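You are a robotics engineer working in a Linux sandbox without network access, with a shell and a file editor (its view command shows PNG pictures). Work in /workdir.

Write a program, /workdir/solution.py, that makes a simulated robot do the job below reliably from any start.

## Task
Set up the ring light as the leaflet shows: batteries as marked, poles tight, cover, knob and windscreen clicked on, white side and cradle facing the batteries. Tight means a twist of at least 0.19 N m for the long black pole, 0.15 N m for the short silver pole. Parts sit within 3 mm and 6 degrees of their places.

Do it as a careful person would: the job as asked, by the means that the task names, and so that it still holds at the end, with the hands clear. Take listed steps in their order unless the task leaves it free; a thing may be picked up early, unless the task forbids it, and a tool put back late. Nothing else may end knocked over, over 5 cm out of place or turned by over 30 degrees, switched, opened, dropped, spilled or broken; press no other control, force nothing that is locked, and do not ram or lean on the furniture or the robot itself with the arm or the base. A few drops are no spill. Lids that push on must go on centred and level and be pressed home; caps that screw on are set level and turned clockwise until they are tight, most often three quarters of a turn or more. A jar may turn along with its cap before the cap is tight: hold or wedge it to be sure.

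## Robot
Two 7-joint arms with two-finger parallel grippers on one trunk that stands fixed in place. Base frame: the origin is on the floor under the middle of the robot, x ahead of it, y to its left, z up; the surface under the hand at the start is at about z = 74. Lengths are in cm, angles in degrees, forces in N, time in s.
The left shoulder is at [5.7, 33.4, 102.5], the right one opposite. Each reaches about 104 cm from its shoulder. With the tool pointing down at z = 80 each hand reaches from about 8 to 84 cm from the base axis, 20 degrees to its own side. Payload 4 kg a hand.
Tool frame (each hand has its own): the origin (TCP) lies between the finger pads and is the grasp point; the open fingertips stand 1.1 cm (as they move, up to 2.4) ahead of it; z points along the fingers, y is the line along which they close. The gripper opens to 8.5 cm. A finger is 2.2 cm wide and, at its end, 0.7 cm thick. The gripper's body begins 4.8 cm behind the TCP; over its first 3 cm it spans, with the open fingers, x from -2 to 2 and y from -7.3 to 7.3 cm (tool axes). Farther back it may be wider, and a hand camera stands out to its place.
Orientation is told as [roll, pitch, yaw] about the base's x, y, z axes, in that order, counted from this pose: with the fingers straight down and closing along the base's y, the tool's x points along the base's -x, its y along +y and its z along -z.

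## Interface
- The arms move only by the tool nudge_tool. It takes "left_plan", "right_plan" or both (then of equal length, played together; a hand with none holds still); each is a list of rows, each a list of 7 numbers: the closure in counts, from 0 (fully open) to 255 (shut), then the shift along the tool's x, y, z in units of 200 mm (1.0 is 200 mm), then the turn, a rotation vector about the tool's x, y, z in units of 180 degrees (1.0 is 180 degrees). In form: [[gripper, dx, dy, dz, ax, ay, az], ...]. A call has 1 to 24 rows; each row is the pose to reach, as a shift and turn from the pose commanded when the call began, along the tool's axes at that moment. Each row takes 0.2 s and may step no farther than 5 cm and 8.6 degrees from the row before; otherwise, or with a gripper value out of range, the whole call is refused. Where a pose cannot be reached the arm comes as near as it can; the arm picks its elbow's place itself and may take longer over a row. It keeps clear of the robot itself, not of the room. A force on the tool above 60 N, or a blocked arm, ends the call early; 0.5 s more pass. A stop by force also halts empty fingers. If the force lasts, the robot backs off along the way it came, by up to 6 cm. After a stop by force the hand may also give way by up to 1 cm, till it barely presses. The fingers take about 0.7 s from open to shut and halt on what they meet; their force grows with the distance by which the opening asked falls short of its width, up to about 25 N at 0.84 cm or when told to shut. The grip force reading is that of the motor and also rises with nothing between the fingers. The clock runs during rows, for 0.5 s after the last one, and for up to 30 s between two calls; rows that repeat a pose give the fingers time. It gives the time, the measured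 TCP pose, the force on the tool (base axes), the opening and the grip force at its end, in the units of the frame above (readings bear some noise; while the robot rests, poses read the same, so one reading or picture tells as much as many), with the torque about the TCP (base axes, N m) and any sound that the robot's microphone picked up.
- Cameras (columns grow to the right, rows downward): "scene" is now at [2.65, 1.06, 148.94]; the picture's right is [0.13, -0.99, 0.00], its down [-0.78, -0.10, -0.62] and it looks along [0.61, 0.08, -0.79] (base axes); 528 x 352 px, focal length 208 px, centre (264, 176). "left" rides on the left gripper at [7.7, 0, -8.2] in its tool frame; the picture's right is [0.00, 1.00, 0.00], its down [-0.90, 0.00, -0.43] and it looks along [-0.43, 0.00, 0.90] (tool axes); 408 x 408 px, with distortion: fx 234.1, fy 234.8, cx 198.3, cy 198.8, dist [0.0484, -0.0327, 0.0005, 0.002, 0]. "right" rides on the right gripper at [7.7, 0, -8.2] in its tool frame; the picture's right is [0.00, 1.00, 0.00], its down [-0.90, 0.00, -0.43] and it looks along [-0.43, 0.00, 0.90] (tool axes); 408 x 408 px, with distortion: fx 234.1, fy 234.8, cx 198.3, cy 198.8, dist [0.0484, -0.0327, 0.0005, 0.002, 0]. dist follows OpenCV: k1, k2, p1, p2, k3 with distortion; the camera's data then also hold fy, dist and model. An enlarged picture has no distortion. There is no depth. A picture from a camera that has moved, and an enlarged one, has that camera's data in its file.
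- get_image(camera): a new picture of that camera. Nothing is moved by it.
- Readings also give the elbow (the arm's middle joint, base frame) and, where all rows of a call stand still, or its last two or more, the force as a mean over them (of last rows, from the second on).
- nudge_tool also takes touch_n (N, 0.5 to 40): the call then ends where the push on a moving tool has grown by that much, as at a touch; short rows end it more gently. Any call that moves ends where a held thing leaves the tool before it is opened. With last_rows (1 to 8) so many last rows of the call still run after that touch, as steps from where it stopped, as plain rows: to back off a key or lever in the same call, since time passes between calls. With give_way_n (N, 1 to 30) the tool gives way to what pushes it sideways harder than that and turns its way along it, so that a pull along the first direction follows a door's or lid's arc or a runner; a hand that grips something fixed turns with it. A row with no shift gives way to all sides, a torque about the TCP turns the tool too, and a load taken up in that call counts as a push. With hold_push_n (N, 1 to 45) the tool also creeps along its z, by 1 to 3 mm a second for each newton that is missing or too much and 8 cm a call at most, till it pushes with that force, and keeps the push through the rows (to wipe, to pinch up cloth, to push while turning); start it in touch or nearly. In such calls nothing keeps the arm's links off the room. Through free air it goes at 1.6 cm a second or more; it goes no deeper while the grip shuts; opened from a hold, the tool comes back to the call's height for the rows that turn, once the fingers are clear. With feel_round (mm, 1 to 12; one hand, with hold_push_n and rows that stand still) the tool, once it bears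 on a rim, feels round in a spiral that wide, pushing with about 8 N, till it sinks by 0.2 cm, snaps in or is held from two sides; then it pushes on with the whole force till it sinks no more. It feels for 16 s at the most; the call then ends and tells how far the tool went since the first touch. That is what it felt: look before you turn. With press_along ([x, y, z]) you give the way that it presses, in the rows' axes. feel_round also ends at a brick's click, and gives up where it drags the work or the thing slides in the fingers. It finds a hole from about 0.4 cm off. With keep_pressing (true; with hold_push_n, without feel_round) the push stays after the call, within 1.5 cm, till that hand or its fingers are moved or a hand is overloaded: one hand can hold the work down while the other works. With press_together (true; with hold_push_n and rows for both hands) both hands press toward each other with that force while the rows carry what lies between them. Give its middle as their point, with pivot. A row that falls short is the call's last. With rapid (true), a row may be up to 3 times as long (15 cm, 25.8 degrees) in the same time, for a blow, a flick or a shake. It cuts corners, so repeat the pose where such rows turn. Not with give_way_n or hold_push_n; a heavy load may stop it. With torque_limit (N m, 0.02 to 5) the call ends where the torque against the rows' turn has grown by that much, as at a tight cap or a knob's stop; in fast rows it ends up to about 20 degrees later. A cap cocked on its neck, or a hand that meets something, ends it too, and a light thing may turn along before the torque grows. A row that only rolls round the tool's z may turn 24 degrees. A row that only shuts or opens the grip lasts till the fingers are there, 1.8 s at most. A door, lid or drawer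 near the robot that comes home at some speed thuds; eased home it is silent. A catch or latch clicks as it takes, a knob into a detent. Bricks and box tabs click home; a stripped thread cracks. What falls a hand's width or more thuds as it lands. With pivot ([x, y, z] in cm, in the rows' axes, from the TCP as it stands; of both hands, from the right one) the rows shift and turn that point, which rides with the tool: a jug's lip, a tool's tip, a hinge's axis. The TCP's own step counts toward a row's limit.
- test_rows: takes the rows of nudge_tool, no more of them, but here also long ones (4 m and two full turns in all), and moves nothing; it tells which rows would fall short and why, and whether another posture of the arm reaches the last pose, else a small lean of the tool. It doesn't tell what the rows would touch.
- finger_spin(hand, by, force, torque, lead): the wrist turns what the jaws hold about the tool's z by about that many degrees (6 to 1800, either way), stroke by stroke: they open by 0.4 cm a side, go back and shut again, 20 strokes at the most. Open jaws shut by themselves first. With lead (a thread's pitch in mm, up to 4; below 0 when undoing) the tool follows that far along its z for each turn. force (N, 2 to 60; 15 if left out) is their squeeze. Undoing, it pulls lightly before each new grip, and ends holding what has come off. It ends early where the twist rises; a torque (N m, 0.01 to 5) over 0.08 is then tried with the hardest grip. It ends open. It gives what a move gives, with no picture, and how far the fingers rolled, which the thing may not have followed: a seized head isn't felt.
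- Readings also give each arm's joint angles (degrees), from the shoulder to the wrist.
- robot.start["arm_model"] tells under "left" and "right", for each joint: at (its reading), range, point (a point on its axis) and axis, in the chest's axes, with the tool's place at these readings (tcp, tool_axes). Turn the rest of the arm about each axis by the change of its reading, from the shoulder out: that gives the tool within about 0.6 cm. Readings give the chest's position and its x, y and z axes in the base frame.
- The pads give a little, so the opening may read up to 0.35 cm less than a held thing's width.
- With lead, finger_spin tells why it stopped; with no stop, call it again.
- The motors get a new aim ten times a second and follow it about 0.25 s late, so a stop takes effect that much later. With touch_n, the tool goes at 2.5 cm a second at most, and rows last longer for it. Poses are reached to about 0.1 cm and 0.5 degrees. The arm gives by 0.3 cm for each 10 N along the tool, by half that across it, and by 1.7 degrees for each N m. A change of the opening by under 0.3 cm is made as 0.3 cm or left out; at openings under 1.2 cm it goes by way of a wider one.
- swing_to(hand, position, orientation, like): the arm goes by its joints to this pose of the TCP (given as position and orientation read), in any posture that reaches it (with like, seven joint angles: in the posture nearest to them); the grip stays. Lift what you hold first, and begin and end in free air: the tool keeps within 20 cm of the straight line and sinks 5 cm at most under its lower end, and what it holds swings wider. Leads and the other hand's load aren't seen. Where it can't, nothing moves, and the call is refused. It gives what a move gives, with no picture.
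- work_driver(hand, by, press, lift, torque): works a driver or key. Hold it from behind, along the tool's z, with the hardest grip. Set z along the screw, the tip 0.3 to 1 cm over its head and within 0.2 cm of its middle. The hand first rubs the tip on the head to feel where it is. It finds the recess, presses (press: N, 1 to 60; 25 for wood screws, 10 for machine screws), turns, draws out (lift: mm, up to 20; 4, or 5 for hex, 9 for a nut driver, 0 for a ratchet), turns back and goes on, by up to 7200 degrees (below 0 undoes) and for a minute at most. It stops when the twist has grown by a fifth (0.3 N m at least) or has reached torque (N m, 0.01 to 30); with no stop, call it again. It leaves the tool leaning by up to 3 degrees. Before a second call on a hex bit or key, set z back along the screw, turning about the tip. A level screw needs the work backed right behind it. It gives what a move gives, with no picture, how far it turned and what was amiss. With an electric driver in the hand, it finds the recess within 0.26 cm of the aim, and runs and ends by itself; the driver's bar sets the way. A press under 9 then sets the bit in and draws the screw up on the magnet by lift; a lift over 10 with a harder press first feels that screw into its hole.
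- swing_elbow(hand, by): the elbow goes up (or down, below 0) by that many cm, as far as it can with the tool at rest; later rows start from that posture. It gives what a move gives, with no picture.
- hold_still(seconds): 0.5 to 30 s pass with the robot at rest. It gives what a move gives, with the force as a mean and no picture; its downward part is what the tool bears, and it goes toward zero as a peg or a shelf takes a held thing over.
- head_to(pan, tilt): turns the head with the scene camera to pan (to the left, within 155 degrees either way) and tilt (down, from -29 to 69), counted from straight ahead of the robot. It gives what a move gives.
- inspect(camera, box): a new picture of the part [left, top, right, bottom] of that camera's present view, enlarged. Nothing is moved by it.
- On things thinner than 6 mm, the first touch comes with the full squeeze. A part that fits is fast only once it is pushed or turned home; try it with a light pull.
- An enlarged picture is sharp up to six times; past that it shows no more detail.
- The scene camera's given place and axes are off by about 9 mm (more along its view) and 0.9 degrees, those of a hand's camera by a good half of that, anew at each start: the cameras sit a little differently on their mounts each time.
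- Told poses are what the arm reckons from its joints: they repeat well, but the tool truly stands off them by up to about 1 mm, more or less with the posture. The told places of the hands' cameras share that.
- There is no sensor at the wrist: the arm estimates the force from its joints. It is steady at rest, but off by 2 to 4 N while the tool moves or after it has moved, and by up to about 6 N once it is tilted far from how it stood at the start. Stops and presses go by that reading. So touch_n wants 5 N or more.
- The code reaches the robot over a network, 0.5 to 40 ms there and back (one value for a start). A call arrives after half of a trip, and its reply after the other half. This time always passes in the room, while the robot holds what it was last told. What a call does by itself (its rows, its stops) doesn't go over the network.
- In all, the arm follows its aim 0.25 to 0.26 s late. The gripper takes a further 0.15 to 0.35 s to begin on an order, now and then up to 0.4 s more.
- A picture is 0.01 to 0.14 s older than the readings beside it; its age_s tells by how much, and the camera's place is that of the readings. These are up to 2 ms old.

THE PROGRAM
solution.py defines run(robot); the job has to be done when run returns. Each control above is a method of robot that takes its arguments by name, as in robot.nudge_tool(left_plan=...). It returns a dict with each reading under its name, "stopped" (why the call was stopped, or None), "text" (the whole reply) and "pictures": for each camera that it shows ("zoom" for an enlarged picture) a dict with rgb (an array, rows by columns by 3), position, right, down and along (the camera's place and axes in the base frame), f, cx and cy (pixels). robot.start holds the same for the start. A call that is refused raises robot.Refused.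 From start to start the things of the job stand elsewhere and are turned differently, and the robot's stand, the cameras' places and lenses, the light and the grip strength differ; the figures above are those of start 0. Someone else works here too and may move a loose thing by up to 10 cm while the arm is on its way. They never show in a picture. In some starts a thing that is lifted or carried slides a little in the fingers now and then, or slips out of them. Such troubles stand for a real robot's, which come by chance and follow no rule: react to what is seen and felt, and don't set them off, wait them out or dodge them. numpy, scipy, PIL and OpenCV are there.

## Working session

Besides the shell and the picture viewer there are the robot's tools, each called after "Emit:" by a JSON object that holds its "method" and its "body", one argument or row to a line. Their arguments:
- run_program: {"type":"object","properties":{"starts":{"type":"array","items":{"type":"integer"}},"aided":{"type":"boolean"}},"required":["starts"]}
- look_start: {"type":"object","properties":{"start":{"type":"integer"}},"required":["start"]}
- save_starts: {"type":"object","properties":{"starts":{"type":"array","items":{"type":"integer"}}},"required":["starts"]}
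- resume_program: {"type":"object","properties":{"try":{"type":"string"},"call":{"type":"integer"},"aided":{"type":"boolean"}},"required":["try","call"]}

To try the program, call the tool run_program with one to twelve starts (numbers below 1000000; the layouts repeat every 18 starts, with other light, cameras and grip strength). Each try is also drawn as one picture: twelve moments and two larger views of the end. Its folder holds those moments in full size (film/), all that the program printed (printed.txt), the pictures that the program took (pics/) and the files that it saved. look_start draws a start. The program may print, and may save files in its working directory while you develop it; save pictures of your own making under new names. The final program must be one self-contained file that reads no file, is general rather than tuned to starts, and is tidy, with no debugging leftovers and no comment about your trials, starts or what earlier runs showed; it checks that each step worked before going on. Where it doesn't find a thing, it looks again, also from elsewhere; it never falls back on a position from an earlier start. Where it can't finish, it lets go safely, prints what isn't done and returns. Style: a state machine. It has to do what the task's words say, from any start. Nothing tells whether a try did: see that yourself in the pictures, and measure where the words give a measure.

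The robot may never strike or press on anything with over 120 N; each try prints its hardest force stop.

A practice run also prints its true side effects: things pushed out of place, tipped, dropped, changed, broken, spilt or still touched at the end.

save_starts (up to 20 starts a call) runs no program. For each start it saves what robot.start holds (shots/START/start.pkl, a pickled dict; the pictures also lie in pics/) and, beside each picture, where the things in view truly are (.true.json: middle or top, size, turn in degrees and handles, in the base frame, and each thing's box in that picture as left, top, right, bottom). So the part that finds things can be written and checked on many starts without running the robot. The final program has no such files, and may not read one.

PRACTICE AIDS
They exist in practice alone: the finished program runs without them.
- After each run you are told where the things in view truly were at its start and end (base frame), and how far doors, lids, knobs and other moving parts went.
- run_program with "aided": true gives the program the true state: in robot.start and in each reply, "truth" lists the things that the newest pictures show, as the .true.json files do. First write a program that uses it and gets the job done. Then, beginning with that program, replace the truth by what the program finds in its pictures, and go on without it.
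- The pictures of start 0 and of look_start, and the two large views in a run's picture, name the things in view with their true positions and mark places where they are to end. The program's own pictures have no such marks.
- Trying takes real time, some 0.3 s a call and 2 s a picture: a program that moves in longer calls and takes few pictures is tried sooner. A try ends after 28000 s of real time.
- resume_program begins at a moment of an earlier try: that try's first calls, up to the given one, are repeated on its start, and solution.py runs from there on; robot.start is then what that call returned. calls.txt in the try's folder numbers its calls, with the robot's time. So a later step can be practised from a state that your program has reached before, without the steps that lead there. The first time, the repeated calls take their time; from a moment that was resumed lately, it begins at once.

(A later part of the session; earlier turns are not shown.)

```bash
cd /workdir && cat src/b_shapes.py src/c_arm.py
```

```text
# ----------------------------------------------------------------------------- the kit
# A part's origin is the middle of its underside, and its z axis points up, as assembled.
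# On the foot, x runs from the batteries to the knob and y from the batteries to the post.

PLATE_TOP = 1.6
POST = (0.0, 5.5)
KNOB_SHAFT = (4.5, -4.5)
BAYS = ((-2.5, 0.0), (-2.5, -3.0), (-2.5, -6.0))
SOCKET_OFFSET = 10.5
BOARD_SIZE, BOARD_TOP = (26.0, 21.0), 1.1
HOLDERS = {'ring': ((3, 6.5), (-5, -5.5), (-10, -5.5)), 'cradle': ((-9.6, 6.2), (7.5, -5.0))}
RING_FACE = shift(z=10.6) @ turn(90 * EX)


def bay_solids(x, y):
    solids = [Box((4.8, 1.12), (1.63, 1.63), 'any', (x, y), kind='print')]
    for end in (-1, 1):
        solids += [Box((0.26, 1.0), (PLATE_TOP, 2.75), 'metal', (x + 2.74 * end, y), 0.1),
                   Box((0.2, 1.77), (PLATE_TOP, 2.4), 'dark', (x + 3.0 * end, y), kind='quiet')]
        solids += [Box((0.55, 0.3), (PLATE_TOP, 2.4), 'dark', (x + 2.0 * end, y + side), kind='quiet')
                   for side in (-0.89, 0.89)]
    return solids


def crossbar_solids(end):
    socket = (end * SOCKET_OFFSET, 0)
    return [Box((8.4, 1.15), (0.25, 1.25), 'dark', (end * 5.4, 0), 0.15),
            Box((2.1, 2.1), (0, 2.4), 'dark', socket),
            Box((1.5, 1.5), (2.4, 2.4), 'dark', socket, kind='hole')]


SHAPES = {
    'foot': Shape(
        Box((15, 17), (0, PLATE_TOP), 'dark', fillet=0.3),
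        Round((2.0, 1.4), (PLATE_TOP, 2.6), 'dark', POST, rims=(False, False)),
        Round(1.4, (2.6, 4.6), 'dark', POST, rims=(False, True)),
        Box((1.34, 1.34), (4.6, 6.2), 'metal', POST, 0.1),
        Round(0.4, (6.2, 7.6), 'metal', POST, (0, 0.15), rims=(False, True)),
        Round(1.3, (PLATE_TOP, 1.9), 'dark', KNOB_SHAFT),
        Round(0.28, (1.9, 3.0), 'metal', KNOB_SHAFT, (0, 0.12), rims=(False, True)),
        *[solid for bay in BAYS for solid in bay_solids(*bay)]),
    'board': Shape(Box(BOARD_SIZE, (0, BOARD_TOP), 'wood')),
    'racks': Shape(*[Box((9.8, 0.6), (BOARD_TOP, 1.9), 'wood', (-6.3, y)) for y in (-8.35, -4.73)]),
    'holders': Shape(
        *[Box((2.1, 2.1), (BOARD_TOP, 3.1), 'wood', at) for at in HOLDERS['cradle']],
        *[Round(0.3, (BOARD_TOP, 2.1), 'wood', at) for at in HOLDERS['ring'][1:]],
        Round(0.45, (BOARD_TOP, 3.1), 'wood', HOLDERS['ring'][0])),
    'battery': Shape(
        Round(0.7, (0, 3.3), 'green', fillet=(0.05, 0), rims=(True, False)),
        Round(0.7, (3.3, 5.0), 'orange', fillet=(0, 0.05))),
    'cover': Shape(
        Box((6.8, 8.7), (0, 1.85), 'grey', fillet=0.05),
        Box((1.2, 4.3), (1.65, 3.2), 'grey', fillet=0.15)),
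    'knob': Shape(
        Round(1.2, (0, 1.8), 'red', fillet=(0.03, 0.25)),
        Round(0.42, (0, 0), 'any', rims=(True, False))),
    'crossbar': Shape(
        Box((2.8, 2.8), (0, 1.6), 'dark'),
        Box((1.47, 1.47), (1.6, 1.6), 'dark', kind='hole'),
        *crossbar_solids(-1), *crossbar_solids(1)),
    'black pole': Shape(
        Round(1.25, (0, 7.0), 'dark', fillet=(0.05, 0.1)),
        Round(0.4, (7.0, 8.4), 'metal', fillet=(0, 0.15), rims=(False, True))),
    'silver pole': Shape(
        Round(1.25, (0, 5.0), 'metal', fillet=(0.05, 0.08)),
        Round(0.43, (5.0, 7.0), 'metal', fillet=(0, 0.15), rims=(False, True))),
    'cradle': Shape(
        Box((3.1, 0.6), (2.3, 9.0), 'teal', (0, 0.45), 0.12),
        Box((7.95, 2.19), (2.08, 2.57), 'teal', (0, -0.32), 0.1),
        *[Box((0.36, 2.19), (2.3, 5.14), 'teal', (x, -0.32), 0.1) for x in (-3.8, 3.8)],
        Box((1.17, 1.17), (0, 2.08), 'dark')),
    'microphone': Shape(
        Round(1.05, (2.3, 6.1), 'metal', fillet=(0.1, 0.1)),
        Round(0.94, (6.1, 8.4), 'dark', fillet=(0, 0.5)),
        Box((1.17, 1.17), (0, 2.3), 'dark')),
    'windscreen': Shape(
        Round(1.7, (0, 3.8), 'yellow', fillet=(0.05, 1.35)),
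        Round(1.12, (0, 0), 'any', rims=(True, False))),
    'ring': Shape(
        Round(8.0, (-1.1, 0.2), 'dark', pose=RING_FACE, bore=5.35, fillet=(0.45, 0)),
        Round(7.85, (0.2, 1.1), 'white', pose=RING_FACE, bore=5.5, fillet=(0, 0.7), rims=(False, True)),
        Round(1.1, (0, 3.0), 'dark', rims=(True, False))),
}


# ----------------------------------------------------------------------------- the gripper

WIDE_OPEN = 8.5
CAMERA_MOUNT = frame_along((-0.43, 0, 0.9028), EY, (7.67, 0, -8.1))


def fingertip(opening):
    """How far the fingertips stand ahead of the TCP."""
    return np.sqrt(5.715 ** 2 - (opening / 2 - 0.52) ** 2) - 3.26


@functools.lru_cache(maxsize=256)
def hand_balls(opening):
    """Balls (x, y, z, radius in the tool frame) that fill the gripper, its camera and the wrist."""
    half, tip = opening / 2, fingertip(opening)
    knuckle = np.array([half + 2.5, tip - 5.3])
    hinge = np.array([5.8 + 0.07 * opening, -7.0 - 0.235 * opening])
    finger = [(x, half + 0.33, tip - z, 0.35) for x in (-0.75, -0.25, 0.25, 0.75)
              for z in (0.35, 0.9, 1.5, 2.1, 2.7, 3.4)]
    finger += [(0, half + 0.7, tip - z, 0.7) for z in (1.35, 1.95, 2.6, 3.3, 4.0)]
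    links = ((np.array([half + 0.85, tip - 4.7]), np.array([1.3, -8.0])), (knuckle, hinge))
    finger += [(x, *(a + share * (b - a)), 0.95) for a, b in links
               for share in (0, 0.33, 0.67, 1) for x in (-0.8, 0.8)]
    finger += [(0, 0.6, -6.6, 1.9), (0, 1.6, -6.6, 1.9), (0, 3.0, -8.8, 2.1),
               (-4.2, 0.6, -9.4, 1.8), (-4.2, 0.6, -11.3, 1.8),
               (6.0, 2.7, -14.3, 2.8), (6.0, 2.7, -16.5, 2.8)]
    middle = [(8.15, 0, -9.9, 2.2), (5.8, 0, -11.2, 1.8), (0, 0, -11.8, 4.0)]
    middle += [(0, 0, -z, 4.4) for z in (14.5, 18)] + [(0, 0, -z, 5.3) for z in (22, 26.5, 31)]
    return np.array(finger + [(x, -y, z, radius) for x, y, z, radius in finger] + middle)


# ----------------------------------------------------------------------------- the arms

SIDES = {'left': 1, 'right': -1}
TOOL_DOWN = np.diag([-1.0, 1.0, -1.0])
ROW_SHIFT, ROW_TURN, CALL_ROWS = 4.5, 8.0, 24


class Setback(Exception):
    """A motion didn't go as planned."""


class Dropped(Setback):
    """The held part left the fingers."""


class Link:
    """Passes calls to the robot, and keeps the newest readings and the count of snaps heard."""

    def __init__(self, robot):
        self.robot, self.readings, self.snaps = robot, robot.start, 0

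    def call(self, control, **arguments):
        try:
            reply = getattr(self.robot, control)(**arguments)
        except self.robot.Refused as refusal:
            raise Setback(f'{control} was refused: {refusal}') from refusal
        if 'left_position' in reply:
            self.readings = reply
        self.snaps += 'snap' in str(reply.get('heard'))
        return reply


class Arm:
    """One arm: its readings, a model of its reach, and its motions."""

    def __init__(self, link, side):
        self.link, self.side, self.sign = link, side, SIDES[side]
        model = link.robot.start['arm_model'][side]
        points = np.array(model['point'] + [model['tcp']]) + link.readings['chest position']
        self.shoulder = np.append(points[0, :2], points[1, 2])
        self.upper, self.fore, self.hand = length(points[[3, 5, 7]] - points[[1, 3, 5]])
        self.span = self.upper + self.fore - 0.55
        self.closure = 0
        self.load = None

    def reading(self, name):
        return np.array(self.link.readings[f'{self.side}_{name}'], float)

    @property
    def pose(self):
        axes = Rotation.from_euler('xyz', self.reading('orientation'), degrees=True).as_matrix()
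        return frame(axes @ TOOL_DOWN, self.reading('position'))

    @property
    def opening(self):
        return round(float(self.reading('opening')), 2)

    def balls(self):
        """Balls in the base frame that fill the whole arm as it stands."""
        hand, pose, elbow = hand_balls(round(self.opening, 1)), self.pose, self.reading('elbow')
        links = np.vstack([np.linspace(apply(pose, -self.hand * EZ), elbow, 9),
                           np.linspace(elbow, self.shoulder, 11)])
        return np.vstack([np.column_stack([apply(pose, hand[:, :3]), hand[:, 3]]),
                          np.column_stack([links, np.full(len(links), 6.0)])])

    # The model takes the elbow to stand straight above the line from shoulder to wrist.

    def wrist_offsets(self, poses):
        return poses[..., :3, 3] - self.hand * poses[..., :3, 2] - self.shoulder

    def postures(self, poses):
        """Per pose: the arm's heading, the pitch of upper arm and forearm, and the wrist's three angles."""
        offset = self.wrist_offsets(poses)
        distance = length(offset)

        def corner(near, far):
            return np.arccos(np.clip((near ** 2 + distance ** 2 - far ** 2) / (2 * near * distance), -1, 1))

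        bearing, slope = np.arctan2(offset[:, 1], offset[:, 0]), np.arccos(offset[:, 2] / distance)
        upper, fore = slope - corner(self.upper, self.fore), slope + corner(self.fore, self.upper)
        forearm = Rotation.from_euler('ZY', np.column_stack([bearing, fore])).as_matrix()
        wrist = forearm.transpose(0, 2, 1) @ poses[:, :3, :3]
        return np.degrees(np.column_stack([
            bearing, upper, fore, np.arctan2(wrist[:, 1, 2], wrist[:, 0, 2]),
            np.arccos(np.clip(wrist[:, 2, 2], -1, 1)), np.arctan2(-wrist[:, 2, 1], wrist[:, 2, 0])]))

    def strain(self, poses):
        """Per pose: how awkward it is for the arm, infinite where it is out of reach."""
        distance = length(self.wrist_offsets(poses))
        twist, bend, roll = np.abs(self.postures(poses)[:, 3:]).T
        strain = (ramp(twist, 50, 120) + 2 * ramp(bend, 35, 10) + 2 * ramp(bend, 95, 112)
                  + 2 * ramp(roll, 115, 160) + roll / 600 + ramp(distance, self.span - 1.5, self.span) / 2)
        possible = (distance > 32) & (distance <= self.span) & (bend > 10) & (bend < 112)
        return np.where(possible & (twist < 120) & (roll < 160), strain, np.inf)

    def drawn_in(self, poses):
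        """The poses, shifted level toward the shoulder as far as the arm's length asks."""
        offset, poses = self.wrist_offsets(poses), poses.copy()
        excess = length(offset[:, :2]) - np.sqrt(np.maximum(self.span ** 2 - offset[:, 2] ** 2, 0))
        poses[:, :2, 3] -= np.maximum(excess, 0)[:, None] * unit(offset[:, :2])
        return poses

    def turning(self, start, goal, shares):
        """Orientations between two poses that the wrist passes without meeting its stops."""
        first, last = self.postures(np.array([start, goal]))
        angles = first + np.outer(shares, last - first)
        forearm = Rotation.from_euler('ZY', angles[:, [0, 2]], degrees=True)
        return (forearm * Rotation.from_euler('ZYZ', angles[:, 3:] + (0, 0, 180), degrees=True)).as_matrix()

    def rows(self, poses):
        steps = invert(self.pose) @ np.array(poses)
        return [[self.closure, *map(float, step[:3, 3] / 20), *map(float, turn_of(step) / 180)] for step in steps]

    def can_follow(self, poses):
        """Asks the robot whether the arm, as it stands, gets through these poses."""
        rows = self.rows(np.array(poses)[thinned(len(poses), CALL_ROWS)])
        return 'fall short' not in self.link.call('test_rows', **{f'{self.side}_plan': rows})['text']

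    def play(self, rows, **options):
        """Plays one call of rows; tells whether it ended at a touch that was asked for."""
        stopped = self.link.call('nudge_tool', **{f'{self.side}_plan': rows}, **options)['stopped'] or ''
        if 'left the tool' in stopped:
            raise Dropped(stopped)
        if stopped and 'as was asked' not in stopped and 'feel_round' not in options:
            raise Setback(stopped)
        return bool(stopped)

    def follow(self, poses, **options):
        """Goes through poses that lie one row apart; tells whether it ended at a touch."""
        for part in np.array_split(np.array(poses), -(-len(poses) // (CALL_ROWS - 3))):
            if self.play(self.rows([*line(self.pose, part[0], ROW_SHIFT + 0.4, ROW_TURN + 0.5), *part[1:]]),
                         **options):
                return True
        return False

    def move(self, goal, step=2.0, **options):
        return self.follow(line(self.pose, goal, step, ROW_TURN), **options)

    def swing(self, goal):
        """Goes to a pose by the joints, into the posture that the model assumes."""
        bearing, upper, fore, twist, bend, roll = self.postures(goal[None])[0]
        joints = [-self.sign * bearing, upper, 0, fore - upper, self.sign * twist, bend, self.sign * roll]
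        angles = Rotation.from_matrix(goal[:3, :3] @ TOOL_DOWN).as_euler('xyz', degrees=True)
        self.link.call('swing_to', hand=self.side, position=goal[:3, 3].tolist(),
                       orientation=angles.tolist(), like=[float(joint) for joint in joints])

    def set_opening(self, opening):
        closure = int(np.clip(round(255 * (1 - opening / WIDE_OPEN)), 0, 255))
        if closure != self.closure:
            self.closure = closure
            self.link.call('nudge_tool', **{f'{self.side}_plan': [[closure, 0, 0, 0, 0, 0, 0]]})
```

```bash
cd /workdir && cat src/d_view.py src/e_search.py
```

```text
# ----------------------------------------------------------------------------- pictures

# For each colour: its ln(red / green) and ln(blue / green), their spread, and the
# brightness (white is 1) at which it is ruled out and at which it is fully likely.
COLOURS = {
    'green': ((-0.55, -0.36), 0.20, (0.05, 0.15)),
    'orange': ((0.55, -0.72), 0.19, (0.15, 0.30)),
    'red': ((0.95, -0.27), 0.28, (0.15, 0.30)),
    'yellow': ((0.28, -1.50), 0.40, (0.20, 0.40)),
    'teal': ((-0.90, 0.00), 0.27, (0.05, 0.15)),
    'wood': ((0.175, -0.33), 0.09, (0.15, 0.35)),
    'grey': ((0.00, 0.07), 0.04, (0.25, 0.45)),
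    'white': ((0.00, 0.00), 0.15, (0.35, 0.55)),
    'dark': ((0.02, -0.03), 0.17, (0.72, 0.42)),
    'metal': ((0.05, -0.10), 0.50, (0.10, 0.40)),
}
DIRECTIONS = 8


class Camera:
    """What is learnt of a camera: how far it sits off its told place, and how it shows white."""

    def __init__(self, name):
        self.name, self.error, self.whites = name, np.zeros(6), []

    def learn_white(self, rgb):
        pixels = rgb[::4, ::4].reshape(-1, 3) + 4.0
        tint = length(np.log(pixels[:, [0, 2]] / pixels[:, 1:2]))
        pale = pixels[(tint < 0.2) & (pixels[:, 1] > 100) & (pixels.max(axis=1) < 250)]
        if len(pale) > 500:
            self.whites.append(np.median(pale / pale[:, 1:2], axis=0) * np.median(pale[:, 1]))

    @property
    def white(self):
        return np.median(self.whites, axis=0) if self.whites else np.full(3, 175.0)


class View:
    """An enlarged (so undistorted) picture, and how the robot stood when it was taken."""

    def __init__(self, camera, picture, arms):
        self.camera, self.rgb, self.f = camera, picture['rgb'], float(picture['f'])
        self.middle = np.array([picture['cx'], picture['cy']]) - 0.5
        self.size = np.array(self.rgb.shape[1::-1])
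        self.offset, self.maps = np.zeros(6), {}
        self.balls = np.vstack([arm.balls() for arm in arms.values()])
        if camera.name in arms:
            self.told = arms[camera.name].pose @ CAMERA_MOUNT
        else:
            self.told = frame_along(picture['along'], picture['right'], picture['position'])

    @property
    def pose(self):
        return self.told @ nudge(self.camera.error + self.offset)

    def project(self, points):
        """The pixels of points and their depths."""
        local = apply(invert(self.pose), points)
        return local[..., :2] / np.maximum(local[..., 2:], 0.1) * self.f + self.middle, local[..., 2]

    def contains(self, pixels, border=3):
        return np.all((pixels > border) & (pixels < self.size - 1 - border), axis=-1)

    def at(self, image, pixels):
        index = np.clip(np.rint(pixels), 0, self.size - 1).astype(int)
        return image[index[..., 1], index[..., 0]]

    def sees(self, points, bodies=()):
        """Per point: whether it is in the picture and hidden neither by the robot nor by the bodies."""
        pixels, depth = self.project(points)
        seen = self.contains(pixels) & (depth > 2) & (depth < self.at(self.robot_depth, pixels))
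        eye = self.pose[:3, 3]
        for body in bodies:
            if seen.any():
                seen[seen] = ~body.hides(points[seen] + 0.3 * unit(eye - points[seen]), eye, 0.03)
        return seen

    def robot_depth(self):
        """Per pixel: the depth at which the robot itself is in the way."""
        depth = np.full(self.rgb.shape[:2], 1e3, np.float32)
        centres, radii = apply(invert(self.pose), self.balls[:, :3]), self.balls[:, 3] + 0.1
        angles = np.pi * spread(1.0, 0.14)
        for index in np.argsort(-centres[:, 2]):
            centre, radius = centres[index], radii[index]
            if centre[2] > 0.5 and length(centre) > radius + 1:
                across, shrink = unit(np.cross(centre, EX)), 1 - (radius / length(centre)) ** 2
                circle = np.outer(np.cos(angles), across) + np.outer(np.sin(angles), np.cross(unit(centre), across))
                rim = centre * shrink + radius * np.sqrt(shrink) * circle
                pixels = rim[:, :2] / np.maximum(rim[:, 2:], 0.3) * self.f + self.middle
                cv2.fillConvexPoly(depth, np.clip(np.rint(pixels), -9000, 9000).astype(np.int32),
                                   float(centre[2] - radius))
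        return depth

    def tone(self):
        return cv2.GaussianBlur(np.sqrt(self.rgb + np.float32(10)), (0, 0), 0.8)

    def likely(self, colour):
        """Per pixel: how well it matches a colour, from 0 to 1."""
        if colour not in self.maps and colour in COLOURS:
            centre, scatter, brightness = COLOURS[colour]
            rgb = (self.tone ** 2 - 6) / self.camera.white.astype(np.float32)
            miss = sum((np.log(rgb[..., channel] / rgb[..., 1]) - value) ** 2
                       for channel, value in zip((0, 2), centre))
            self.maps[colour] = np.exp(-0.5 * miss / scatter ** 2) * ramp(rgb.max(axis=2), *brightness)
        return self.maps.get(colour, np.broadcast_to(np.float32(1), self.rgb.shape[:2]))

    def edge_maps(self, reach):
        """Per direction and pixel: how clear an edge lies within reach pixels, from 0 to 255."""
        if reach not in self.maps:
            dx, dy = (cv2.Sobel(self.tone, -1, *order, scale=1 / 8) for order in ((1, 0), (0, 1)))
            xx, xy, yy = dot(dx, dx), dot(dx, dy), dot(dy, dy)
            angles = np.pi * np.arange(DIRECTIONS, dtype=np.float32) / DIRECTIONS
            slopes = np.array([np.sqrt(np.abs(c * c * xx + 2 * c * s * xy + s * s * yy))
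                               for c, s in zip(np.cos(angles), np.sin(angles))])
            across = np.maximum(slopes - np.roll(slopes, DIRECTIONS // 2, axis=0) - 0.03, 0)
            disc = cv2.getStructuringElement(cv2.MORPH_ELLIPSE, (2 * reach - 1,) * 2)
            self.maps[reach] = np.array([
                cv2.GaussianBlur(cv2.dilate((255 * edge / (edge + 0.12)).astype(np.uint8), disc), (0, 0), reach / 2)
                for edge in across])
        return self.maps[reach]

    def busy(self):
        """Per pixel: how many edges lie around it, from 0 to 1."""
        return self.edge_maps(6).mean(axis=0) / 160

    def nearest_edges(self, pixels, normals, scatter):
        """Per sample: how far along its normal the picture's edge lies, and how sure that is."""
        steps = np.arange(-int(3 * scatter + 3), int(3 * scatter + 4))
        spots = (pixels[:, None] + steps[:, None] * normals[:, None]).astype(np.float32)
        along = (normals[:, None, ::-1] * (-1.5, 1.5)).astype(np.float32)
        profile = sum(cv2.remap(self.tone, spots + side * along, None, cv2.INTER_LINEAR,
                                borderMode=cv2.BORDER_REPLICATE) for side in (-1, 0, 1)) / 3
        slope = length(profile[:, 2:] - profile[:, :-2]) / 2
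        before, here, after = slope[:, :-2], slope[:, 1:-1], slope[:, 2:]
        peak = (here >= before) & (here > after) & (here > 0.08)
        offset = steps[2:-2] + np.where(peak, (before - after) / np.minimum(before - 2 * here + after, -1e-6) / 2, 0)
        weight = peak * here ** 2 / (here ** 2 + 0.09) * np.exp(-0.5 * (offset / scatter) ** 2)
        total = weight.sum(axis=1)
        return (weight * offset).sum(axis=1) / (total + 1e-9), total / (total + 0.2)


# ----------------------------------------------------------------------------- fitting shapes to edges

# How far a pose may stray in a fit: along and about the axes, as standard deviations.
FREE = (1.0, 1.0, 1.0, 15, 15, 15)
LEVEL = (1.0, 1.0, 0.02, 0.1, 0.1, 15)
FIXED = (1e-3,) * 6
MOUNT_SLACK = (0.5, 0.5, 0.7, 0.7, 0.7, 0.7)
VIEW_SLACK = (0.03, 0.03, 0.03, 0.06, 0.06, 0.06)
NARROWING = (0.35, 0.25, 0.18, 0.12, 0.08, 0.05, 0.04)


class Sighting:
    """The edges of one body that one view shows."""

    def __init__(self, body, view, others=()):
        self.body, self.view = body, view
        index, points, normals, outline = body.shape.visible_edges(apply(invert(body.pose), view.pose[:3, 3]))
        seen = view.sees(apply(body.pose, points), [other for other in others if other is not body])
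        self.points, self.normals = points[seen], normals[seen]
        self.tangents, self.colours = body.shape.rows[index[seen], 3:6], body.shape.colours[index[seen]]
        self.votes = outline[seen] * np.where(body.shape.kinds[index[seen]] == 'mouth', 3, 1)

    def measure(self, scatter):
        """Per sample: the edge's miss in pixels, its weight, and its gradients by body and camera pose."""
        view, camera = self.view, self.view.pose
        relative = invert(camera) @ self.body.pose
        local = apply(relative, self.points)
        across = np.cross(local, self.tangents @ relative[:3, :3].T)
        scale = view.f / local[:, 2:]
        gradient = across / length(across[:, :2])[:, None] * scale
        miss, sure = view.nearest_edges(local[:, :2] * scale + view.middle, unit(across[:, :2]),
                                        max(0.9, scatter * scale.mean()))
        placed = gradient @ camera[:3, :3].T
        lever = apply(self.body.pose, self.points) - self.body.centre
        return (miss, sure, np.hstack([placed, np.radians(np.cross(lever, placed))]),
                -np.hstack([gradient, np.radians(np.cross(local, gradient))]), max(0.8, 0.035 * scale.mean()))

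    def agreement(self):
        """Per outline sample: how well the picture bears it out with an edge and the right colour."""
        miss, sure, _, _, noise = self.measure(0.06)
        inside = self.view.project(apply(self.body.pose, self.points - 0.27 * self.normals))[0]
        colour = np.zeros(len(miss))
        for name in set(self.colours):
            colour[self.colours == name] = self.view.at(self.view.likely(name), inside[self.colours == name])
        edge = np.minimum(sure / 0.7, 1) * np.exp(-0.25 * (miss / noise) ** 2)
        return np.repeat(edge * (0.3 + 0.7 * colour), self.votes)


def sightings(bodies, views, others):
    found = [Sighting(body, view, others) for body in bodies for view in views if within_view(body, view)]
    return [sighting for sighting in found if len(sighting.points) > 4]


def within_view(body, view):
    pixel, depth = view.project(body.centre)
    return depth > 3 and view.contains(pixel, -view.f * body.shape.radius / depth)


def support(body, views, others=()):
    """How well the views bear out a body's pose, from 0 to 1, and on how many edge samples that rests."""
    votes = np.concatenate([[], *[sighting.agreement() for sighting in sightings([body], views, others)]])
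    return votes.sum() / (len(votes) + 4), len(votes)


def stiffness(slack, axes=np.eye(3)):
    """The information matrix of a slack that is given along some axes."""
    both = np.kron(np.eye(2), axes)
    return both @ np.diag(1 / np.square(slack)) @ both.T


def fit(priors, views, others=(), scatters=NARROWING, adjust=None):
    """Moves bodies onto the edges in the views.

    priors maps each body to the stiffness that ties it to its present pose. With adjust='views'
    each view's pose may give a little as well, and with adjust='cameras' also the cameras' mounts.
    """
    cameras = list(dict.fromkeys(view.camera for view in views)) if adjust == 'cameras' else []
    free = [*priors, *(views if adjust else ()), *cameras]
    slots = {thing: np.arange(6) + 6 * number for number, thing in enumerate(free)}
    strayed = {body: np.zeros(6) for body in priors}
    for number, scatter in enumerate(scatters):
        if number % 3 == 0:
            seen = sightings(priors, views, [*priors, *others])
        normal, target = np.zeros((6 * len(free),) * 2), np.zeros(6 * len(free))
        for sighting in seen:
            miss, sure, by_body, by_camera, noise = sighting.measure(scatter)
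            terms = [(slots[thing], gradient) for thing, gradient in (
                (sighting.body, by_body), (sighting.view, by_camera), (sighting.view.camera, by_camera))
                if thing in slots]
            columns, gradients = np.concatenate([t[0] for t in terms]), np.hstack([t[1] for t in terms])
            weighted = gradients.T * sure / (3 * noise ** 2)
            normal[np.ix_(columns, columns)] += weighted @ gradients
            target[columns] += weighted @ miss
        ties = [(body, priors[body], strayed[body]) for body in priors]
        ties += [(view, stiffness(VIEW_SLACK), view.offset) for view in views if adjust]
        ties += [(camera, stiffness(MOUNT_SLACK), camera.error) for camera in cameras]
        for thing, tie, state in ties:
            normal[np.ix_(slots[thing], slots[thing])] += tie
            target[slots[thing]] -= tie @ state
        step = np.linalg.solve(normal, target)
        for thing, _, state in ties:
            state += step[slots[thing]]
        for body in priors:
            change = step[slots[body]]
            body.pose = shift(*change[:3]) @ turned_about(body.pose, body.centre, change[3:])


# ----------------------------------------------------------------------------- finding things

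TABLE_HEIGHT = 74.0
WORK_AREA = ((28.0, -72.0), (96.0, 72.0))
SUPPORTS = ('foot', 'board')
BOX_STANCES = (EZ, -EZ, EY, -EY, EX, -EX)

# For round parts: the angles between axis and vertical at which they rest on a level surface,
# and those at which they are looked for on a step.
ROUND_STANCES = {
    'battery': ((90, 0), (65, 78, 102, 115)),
    'knob': ((0, 90, 180), (18, 36, 65, 115, 150)),
    'black pole': ((0, 90), (60, 70, 80, 100, 110, 120)),
    'silver pole': ((0, 90), (62, 76, 104, 118)),
    'microphone': ((0, 90), (60, 70, 80, 100, 110)),
    'windscreen': ((0, 90, 180), (25, 60, 120, 150)),
}


def stances(name):
    """The directions, in a thing's own axes, that point up when it rests level and when it leans."""
    if name in ROUND_STANCES:
        return [[turn(angle * EY)[:3, 2] for angle in angles] for angles in ROUND_STANCES[name]]
    return ([EZ] if name in SUPPORTS else BOX_STANCES), []


def is_slab(solid):
    return isinstance(solid, Box) and solid.half[:2].min() > 5


def likeness(shape, axes, origins, views, masks, tolerance):
    """Scores many poses of a shape by the edges and colours along its outline."""
    usable = np.flatnonzero(shape.kinds != 'hole')
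    picked = usable[thinned(len(usable), 56 if shape.radius < 5 else 110)]
    point, tangent, face_a, face_b = (shape.rows[picked, i:i + 3].astype(np.float32) for i in (0, 3, 6, 9))
    radius, colours = shape.rows[picked, 12].astype(np.float32), shape.colours[picked]
    sideways = np.cross(face_a + face_b * (shape.kinds[picked, None] == 'edge'), tangent)
    total, count = np.zeros(len(axes)), np.zeros(len(axes))
    centres = origins + axes @ shape.centre
    for view, mask in zip(views, masks):
        camera, (pixels, depth) = view.pose, view.project(centres)
        hopeful = np.flatnonzero(view.contains(pixels, -30) & (depth > 4) & (total > 0.22 * count - 3))
        if not len(hopeful):
            continue
        edges = view.edge_maps(max(1, round(tolerance * view.f / np.median(depth[hopeful]))))
        for batch in np.array_split(hopeful, len(hopeful) // 1500 + 1):
            rotation = (camera[:3, :3].T @ axes[batch]).astype(np.float32)
            origin = ((origins[batch] - camera[:3, 3]) @ camera[:3, :3]).astype(np.float32)
            eye = -np.einsum('nij,ni->nj', rotation, origin)
            x, y, z = (rotation @ point.T + origin[:, :, None]).transpose(1, 0, 2)
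            tx, ty, tz = (rotation @ tangent.T).transpose(1, 0, 2)
            a, b, side = (eye @ v.T - dot(point, v) for v in (face_a, face_b, sideways))
            nx, ny = y * tz - z * ty, z * tx - x * tz
            direction = np.rint(np.arctan2(ny, nx) * (DIRECTIONS / np.pi)).astype(int) % DIRECTIONS
            size, scale = np.copysign(np.sqrt(nx * nx + ny * ny) + 1e-6, side + 1e-6), view.f / np.maximum(z, 1)

            def pixel(outward):
                return tuple(np.clip((centre + outward * normal / size) * scale + float(middle + 0.5), 0, most - 1)
                             .astype(int) for centre, normal, middle, most
                             in zip((y, x), (ny, nx), view.middle[::-1], view.rgb.shape))

            inside = pixel(radius - 0.35)
            seen = ((a * b < 0) | (shape.kinds[picked] != 'edge')) & mask[inside]
            colour = np.empty(seen.shape, np.float32)
            for name in set(colours):
                own = colours == name
                colour[:, own] = view.likely(name)[inside[0][:, own], inside[1][:, own]]
            total[batch] += (seen * edges[(direction, *pixel(radius))] * (0.3 + 0.7 * colour)).sum(axis=1) / 255
            count[batch] += seen.sum(axis=1)
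    return total / (count + len(picked) / 2)


def open_pixels(view, bodies, colour=None):
    """Per pixel: whether it shows neither the robot nor a known thing, slabs of other colours aside."""
    mask = (view.robot_depth > 150).astype(np.uint8)
    for body in (body for body in bodies if within_view(body, view)):
        for solid in body.shape.all_solids:
            if not is_slab(solid) or solid.colour == colour:
                for piece in solid.pieces():
                    pixels, depth = view.project(apply(body.pose @ solid.pose, piece))
                    if depth.min() > 1:
                        cv2.fillConvexPoly(mask, cv2.convexHull(np.rint(pixels).astype(np.int32)), 0)
    mask[[0, -1]] = mask[:, [0, -1]] = 0
    return mask.astype(bool)


class Search:
    """Tries a thing in all its stances and headings all over an area, and fits the best poses."""

    def __init__(self, name, views, known, table, area=WORK_AREA):
        self.name, self.shape, self.views, self.known, self.table = name, SHAPES[name], views, known, table
        self.cell = 0.9 if name in SUPPORTS else 0.6
        self.corner = np.append(area[0], table)
        self.counts = np.ceil((np.array(area[1]) - area[0]) / self.cell).astype(int)
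        self.masks = [open_pixels(view, known, self.shape.solids[0].colour) for view in views]
        self.layers = {}

    def terrain(self):
        """Per cell: the height above the table of what a part may rest on."""
        cells = np.stack(np.meshgrid(*map(np.arange, self.counts), [0], indexing='ij'), axis=-1)[:, :, 0]
        heights = np.zeros(self.counts, np.float32)
        for body in self.known if self.name not in SUPPORTS else ():
            for solid in body.shape.solids:
                top = solid.pose[2, 3] + solid.half[2]
                if body.name in (*SUPPORTS, 'cover') and solid.half[:2].max() > 3:
                    local = apply(invert(body.pose), self.corner + self.cell * cells)
                    local[..., 2] = top - 0.1
                    over = solid.distance(local) < 0.05
                    heights[over] = np.maximum(heights[over], body.pose[2, 3] + top - self.table)
        return heights

    def layer(self, colour, level):
        """Per cell, at a height: the share of the views that show a colour there."""
        if (colour, level) not in self.layers:
            votes = np.zeros((*self.counts, 2), np.float32)
            for view, mask in zip(self.views, self.masks):
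                if (colour, view) not in self.layers:
                    likely = view.likely(colour) * (view.busy if colour == 'metal' else 1)
                    self.layers[colour, view] = np.dstack([likely * mask, mask]).astype(np.float32)
                plane = (invert(view.pose) @ shift(*self.corner + level * self.cell * EZ))[:3, [1, 0, 3]]
                lens = np.array([[view.f, 0, view.middle[0]], [0, view.f, view.middle[1]], [0, 0, 1]])
                votes += cv2.warpPerspective(self.layers[colour, view], lens @ plane * (self.cell, self.cell, 1),
                                             tuple(map(int, self.counts[::-1])),
                                             flags=cv2.WARP_INVERSE_MAP | cv2.INTER_LINEAR)
            self.layers[colour, level] = votes[..., 0] / (votes[..., 1] + 0.4)
        return self.layers[colour, level]

    def moved(self, grid, offset):
        """A grid as it reads at an offset from each cell."""
        warp = np.array([[1, 0, offset[1] / self.cell], [0, 1, offset[0] / self.cell]])
        return cv2.warpAffine(grid, warp, grid.shape[::-1], flags=cv2.WARP_INVERSE_MAP | cv2.INTER_NEAREST)

    def candidates(self, most):
        """The resting poses at which the thing's core has the right colours in most views."""
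        shape, terrain, found = self.shape, self.terrain(), []
        cores = [(point, solid.colour) for solid in shape.solids if solid.half.min() > 0.2 and solid.half.max() > 0.8
                 for point in apply(solid.pose, solid.core())]
        cores = [cores[index] for index in thinned(len(cores), 12)]
        hull = np.vstack([apply(solid.pose, piece) for solid in shape.solids for piece in solid.pieces()])
        level, leaning = stances(self.name)
        for number, up in enumerate([*level, *leaning]):
            spun = self.name in ROUND_STANCES and abs(up[2]) > 0.99
            for yaw in 180 * spread(1.0, 2.0 if spun else min(0.17, 0.55 * self.cell / shape.radius), 90):
                axes = (turn(yaw * EZ) @ invert(frame_along(up, EX)))[:3, :3]
                offsets = (hull - shape.centre) @ axes.T
                under = [(self.moved(terrain, offset), offset[2]) for offset in underside(offsets)]
                height = np.max([ground - depth for ground, depth in under], axis=0)
                possible = np.ptp([ground for ground, _ in under], axis=0) > (0.3 if number >= len(level) else -1)
                levels, score = np.rint(height / self.cell).astype(int), np.zeros(self.counts, np.float32)
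                for base in np.unique(levels[possible]):
                    for point, colour in cores:
                        offset = axes @ (point - shape.centre)
                        layer = self.layer(colour, base + round(offset[2] / self.cell))
                        score += (levels == base) * self.moved(layer, offset) / len(cores)
                cells = np.argwhere(possible & (score > 0.25))
                centres = self.corner + np.column_stack([cells * self.cell, height[tuple(cells.T)]])
                found.append((score[tuple(cells.T)], np.broadcast_to(axes.astype(np.float32), (len(cells), 3, 3)),
                              centres - axes @ shape.centre, np.full(len(cells), number - len(level))))
        score, *poses = (np.concatenate(column) for column in zip(*found))
        return [column[np.argsort(-score)[:most]] for column in poses]

    def seeds(self):
        """Differing poses, the likeliest first, and for each whether the thing rests level in it."""
        axes, origins, stance = self.candidates(12000)
        score = likeness(self.shape, axes, origins, self.views, self.masks, 0.6 * self.cell)
        centres = origins + axes @ self.shape.centre
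        while score.max(initial=0) > 0.12:
            best = score.argmax()
            yield frame_along(axes[best][:, 2], axes[best][:, 0], origins[best]), stance[best] < 0
            alike = dot(axes[:, :, 2], axes[best, :, 2]) if self.name in ROUND_STANCES else \
                (np.einsum('nij,ij->n', axes, axes[best]) - 1) / 2
            near = length(centres - centres[best])
            score[near < 2.5] *= np.where(stance == stance[best], 0.8, 0.97)[near < 2.5]
            score[(near < 1.4) & (alike > 0.85) & (stance == stance[best])] = 0

    def fitted(self, pose, level, scatters=NARROWING):
        body = Body(self.name, self.shape, pose)
        fit({body: stiffness(LEVEL if level else FREE)}, self.views, self.known, scatters)
        return self.credit(body) * (1 if level else 0.93), body

    def credit(self, body):
        """A body's support, less where it would float, sink into something or lie far from the rest."""
        points, radii = apply(body.pose, body.shape.balls[:, :3]), body.shape.balls[:, 3]
        gap = (np.min([points[:, 2] - self.table] + [other.distance(points) for other in self.known], axis=0)
               - radii).min()
        away = min((other.distance(body.centre) for other in self.known if other.name in SUPPORTS), default=0)
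        return (support(body, self.views, self.known)[0] * ramp(abs(gap), 1.0, 0.25)
                * (1 - 0.3 * ramp(away - body.shape.radius, 4, 14)))

    def results(self, count=8):
        """Pairs of credit and body, the best first."""
        found = ranked(self.fitted(*seed) for seed in itertools.islice(self.seeds(), count))
        if self.name not in SUPPORTS:
            found += [self.fitted(body.pose, False, NARROWING[1:]) for _, body in found[:3]]
        return ranked(found)


def ranked(pairs):
    return sorted(pairs, key=lambda pair: -pair[0])


def underside(offsets):
    """The lowest of the points in each square of a coarse grid."""
    order = np.argsort(offsets[:, 2] + 1e-3 * length(offsets[:, :2]))
    squares = np.rint(offsets[order, :2] / max(1.5, np.abs(offsets[:, :2]).max() / 2))
    return offsets[order[np.unique(squares, axis=0, return_index=True)[1]]]
```

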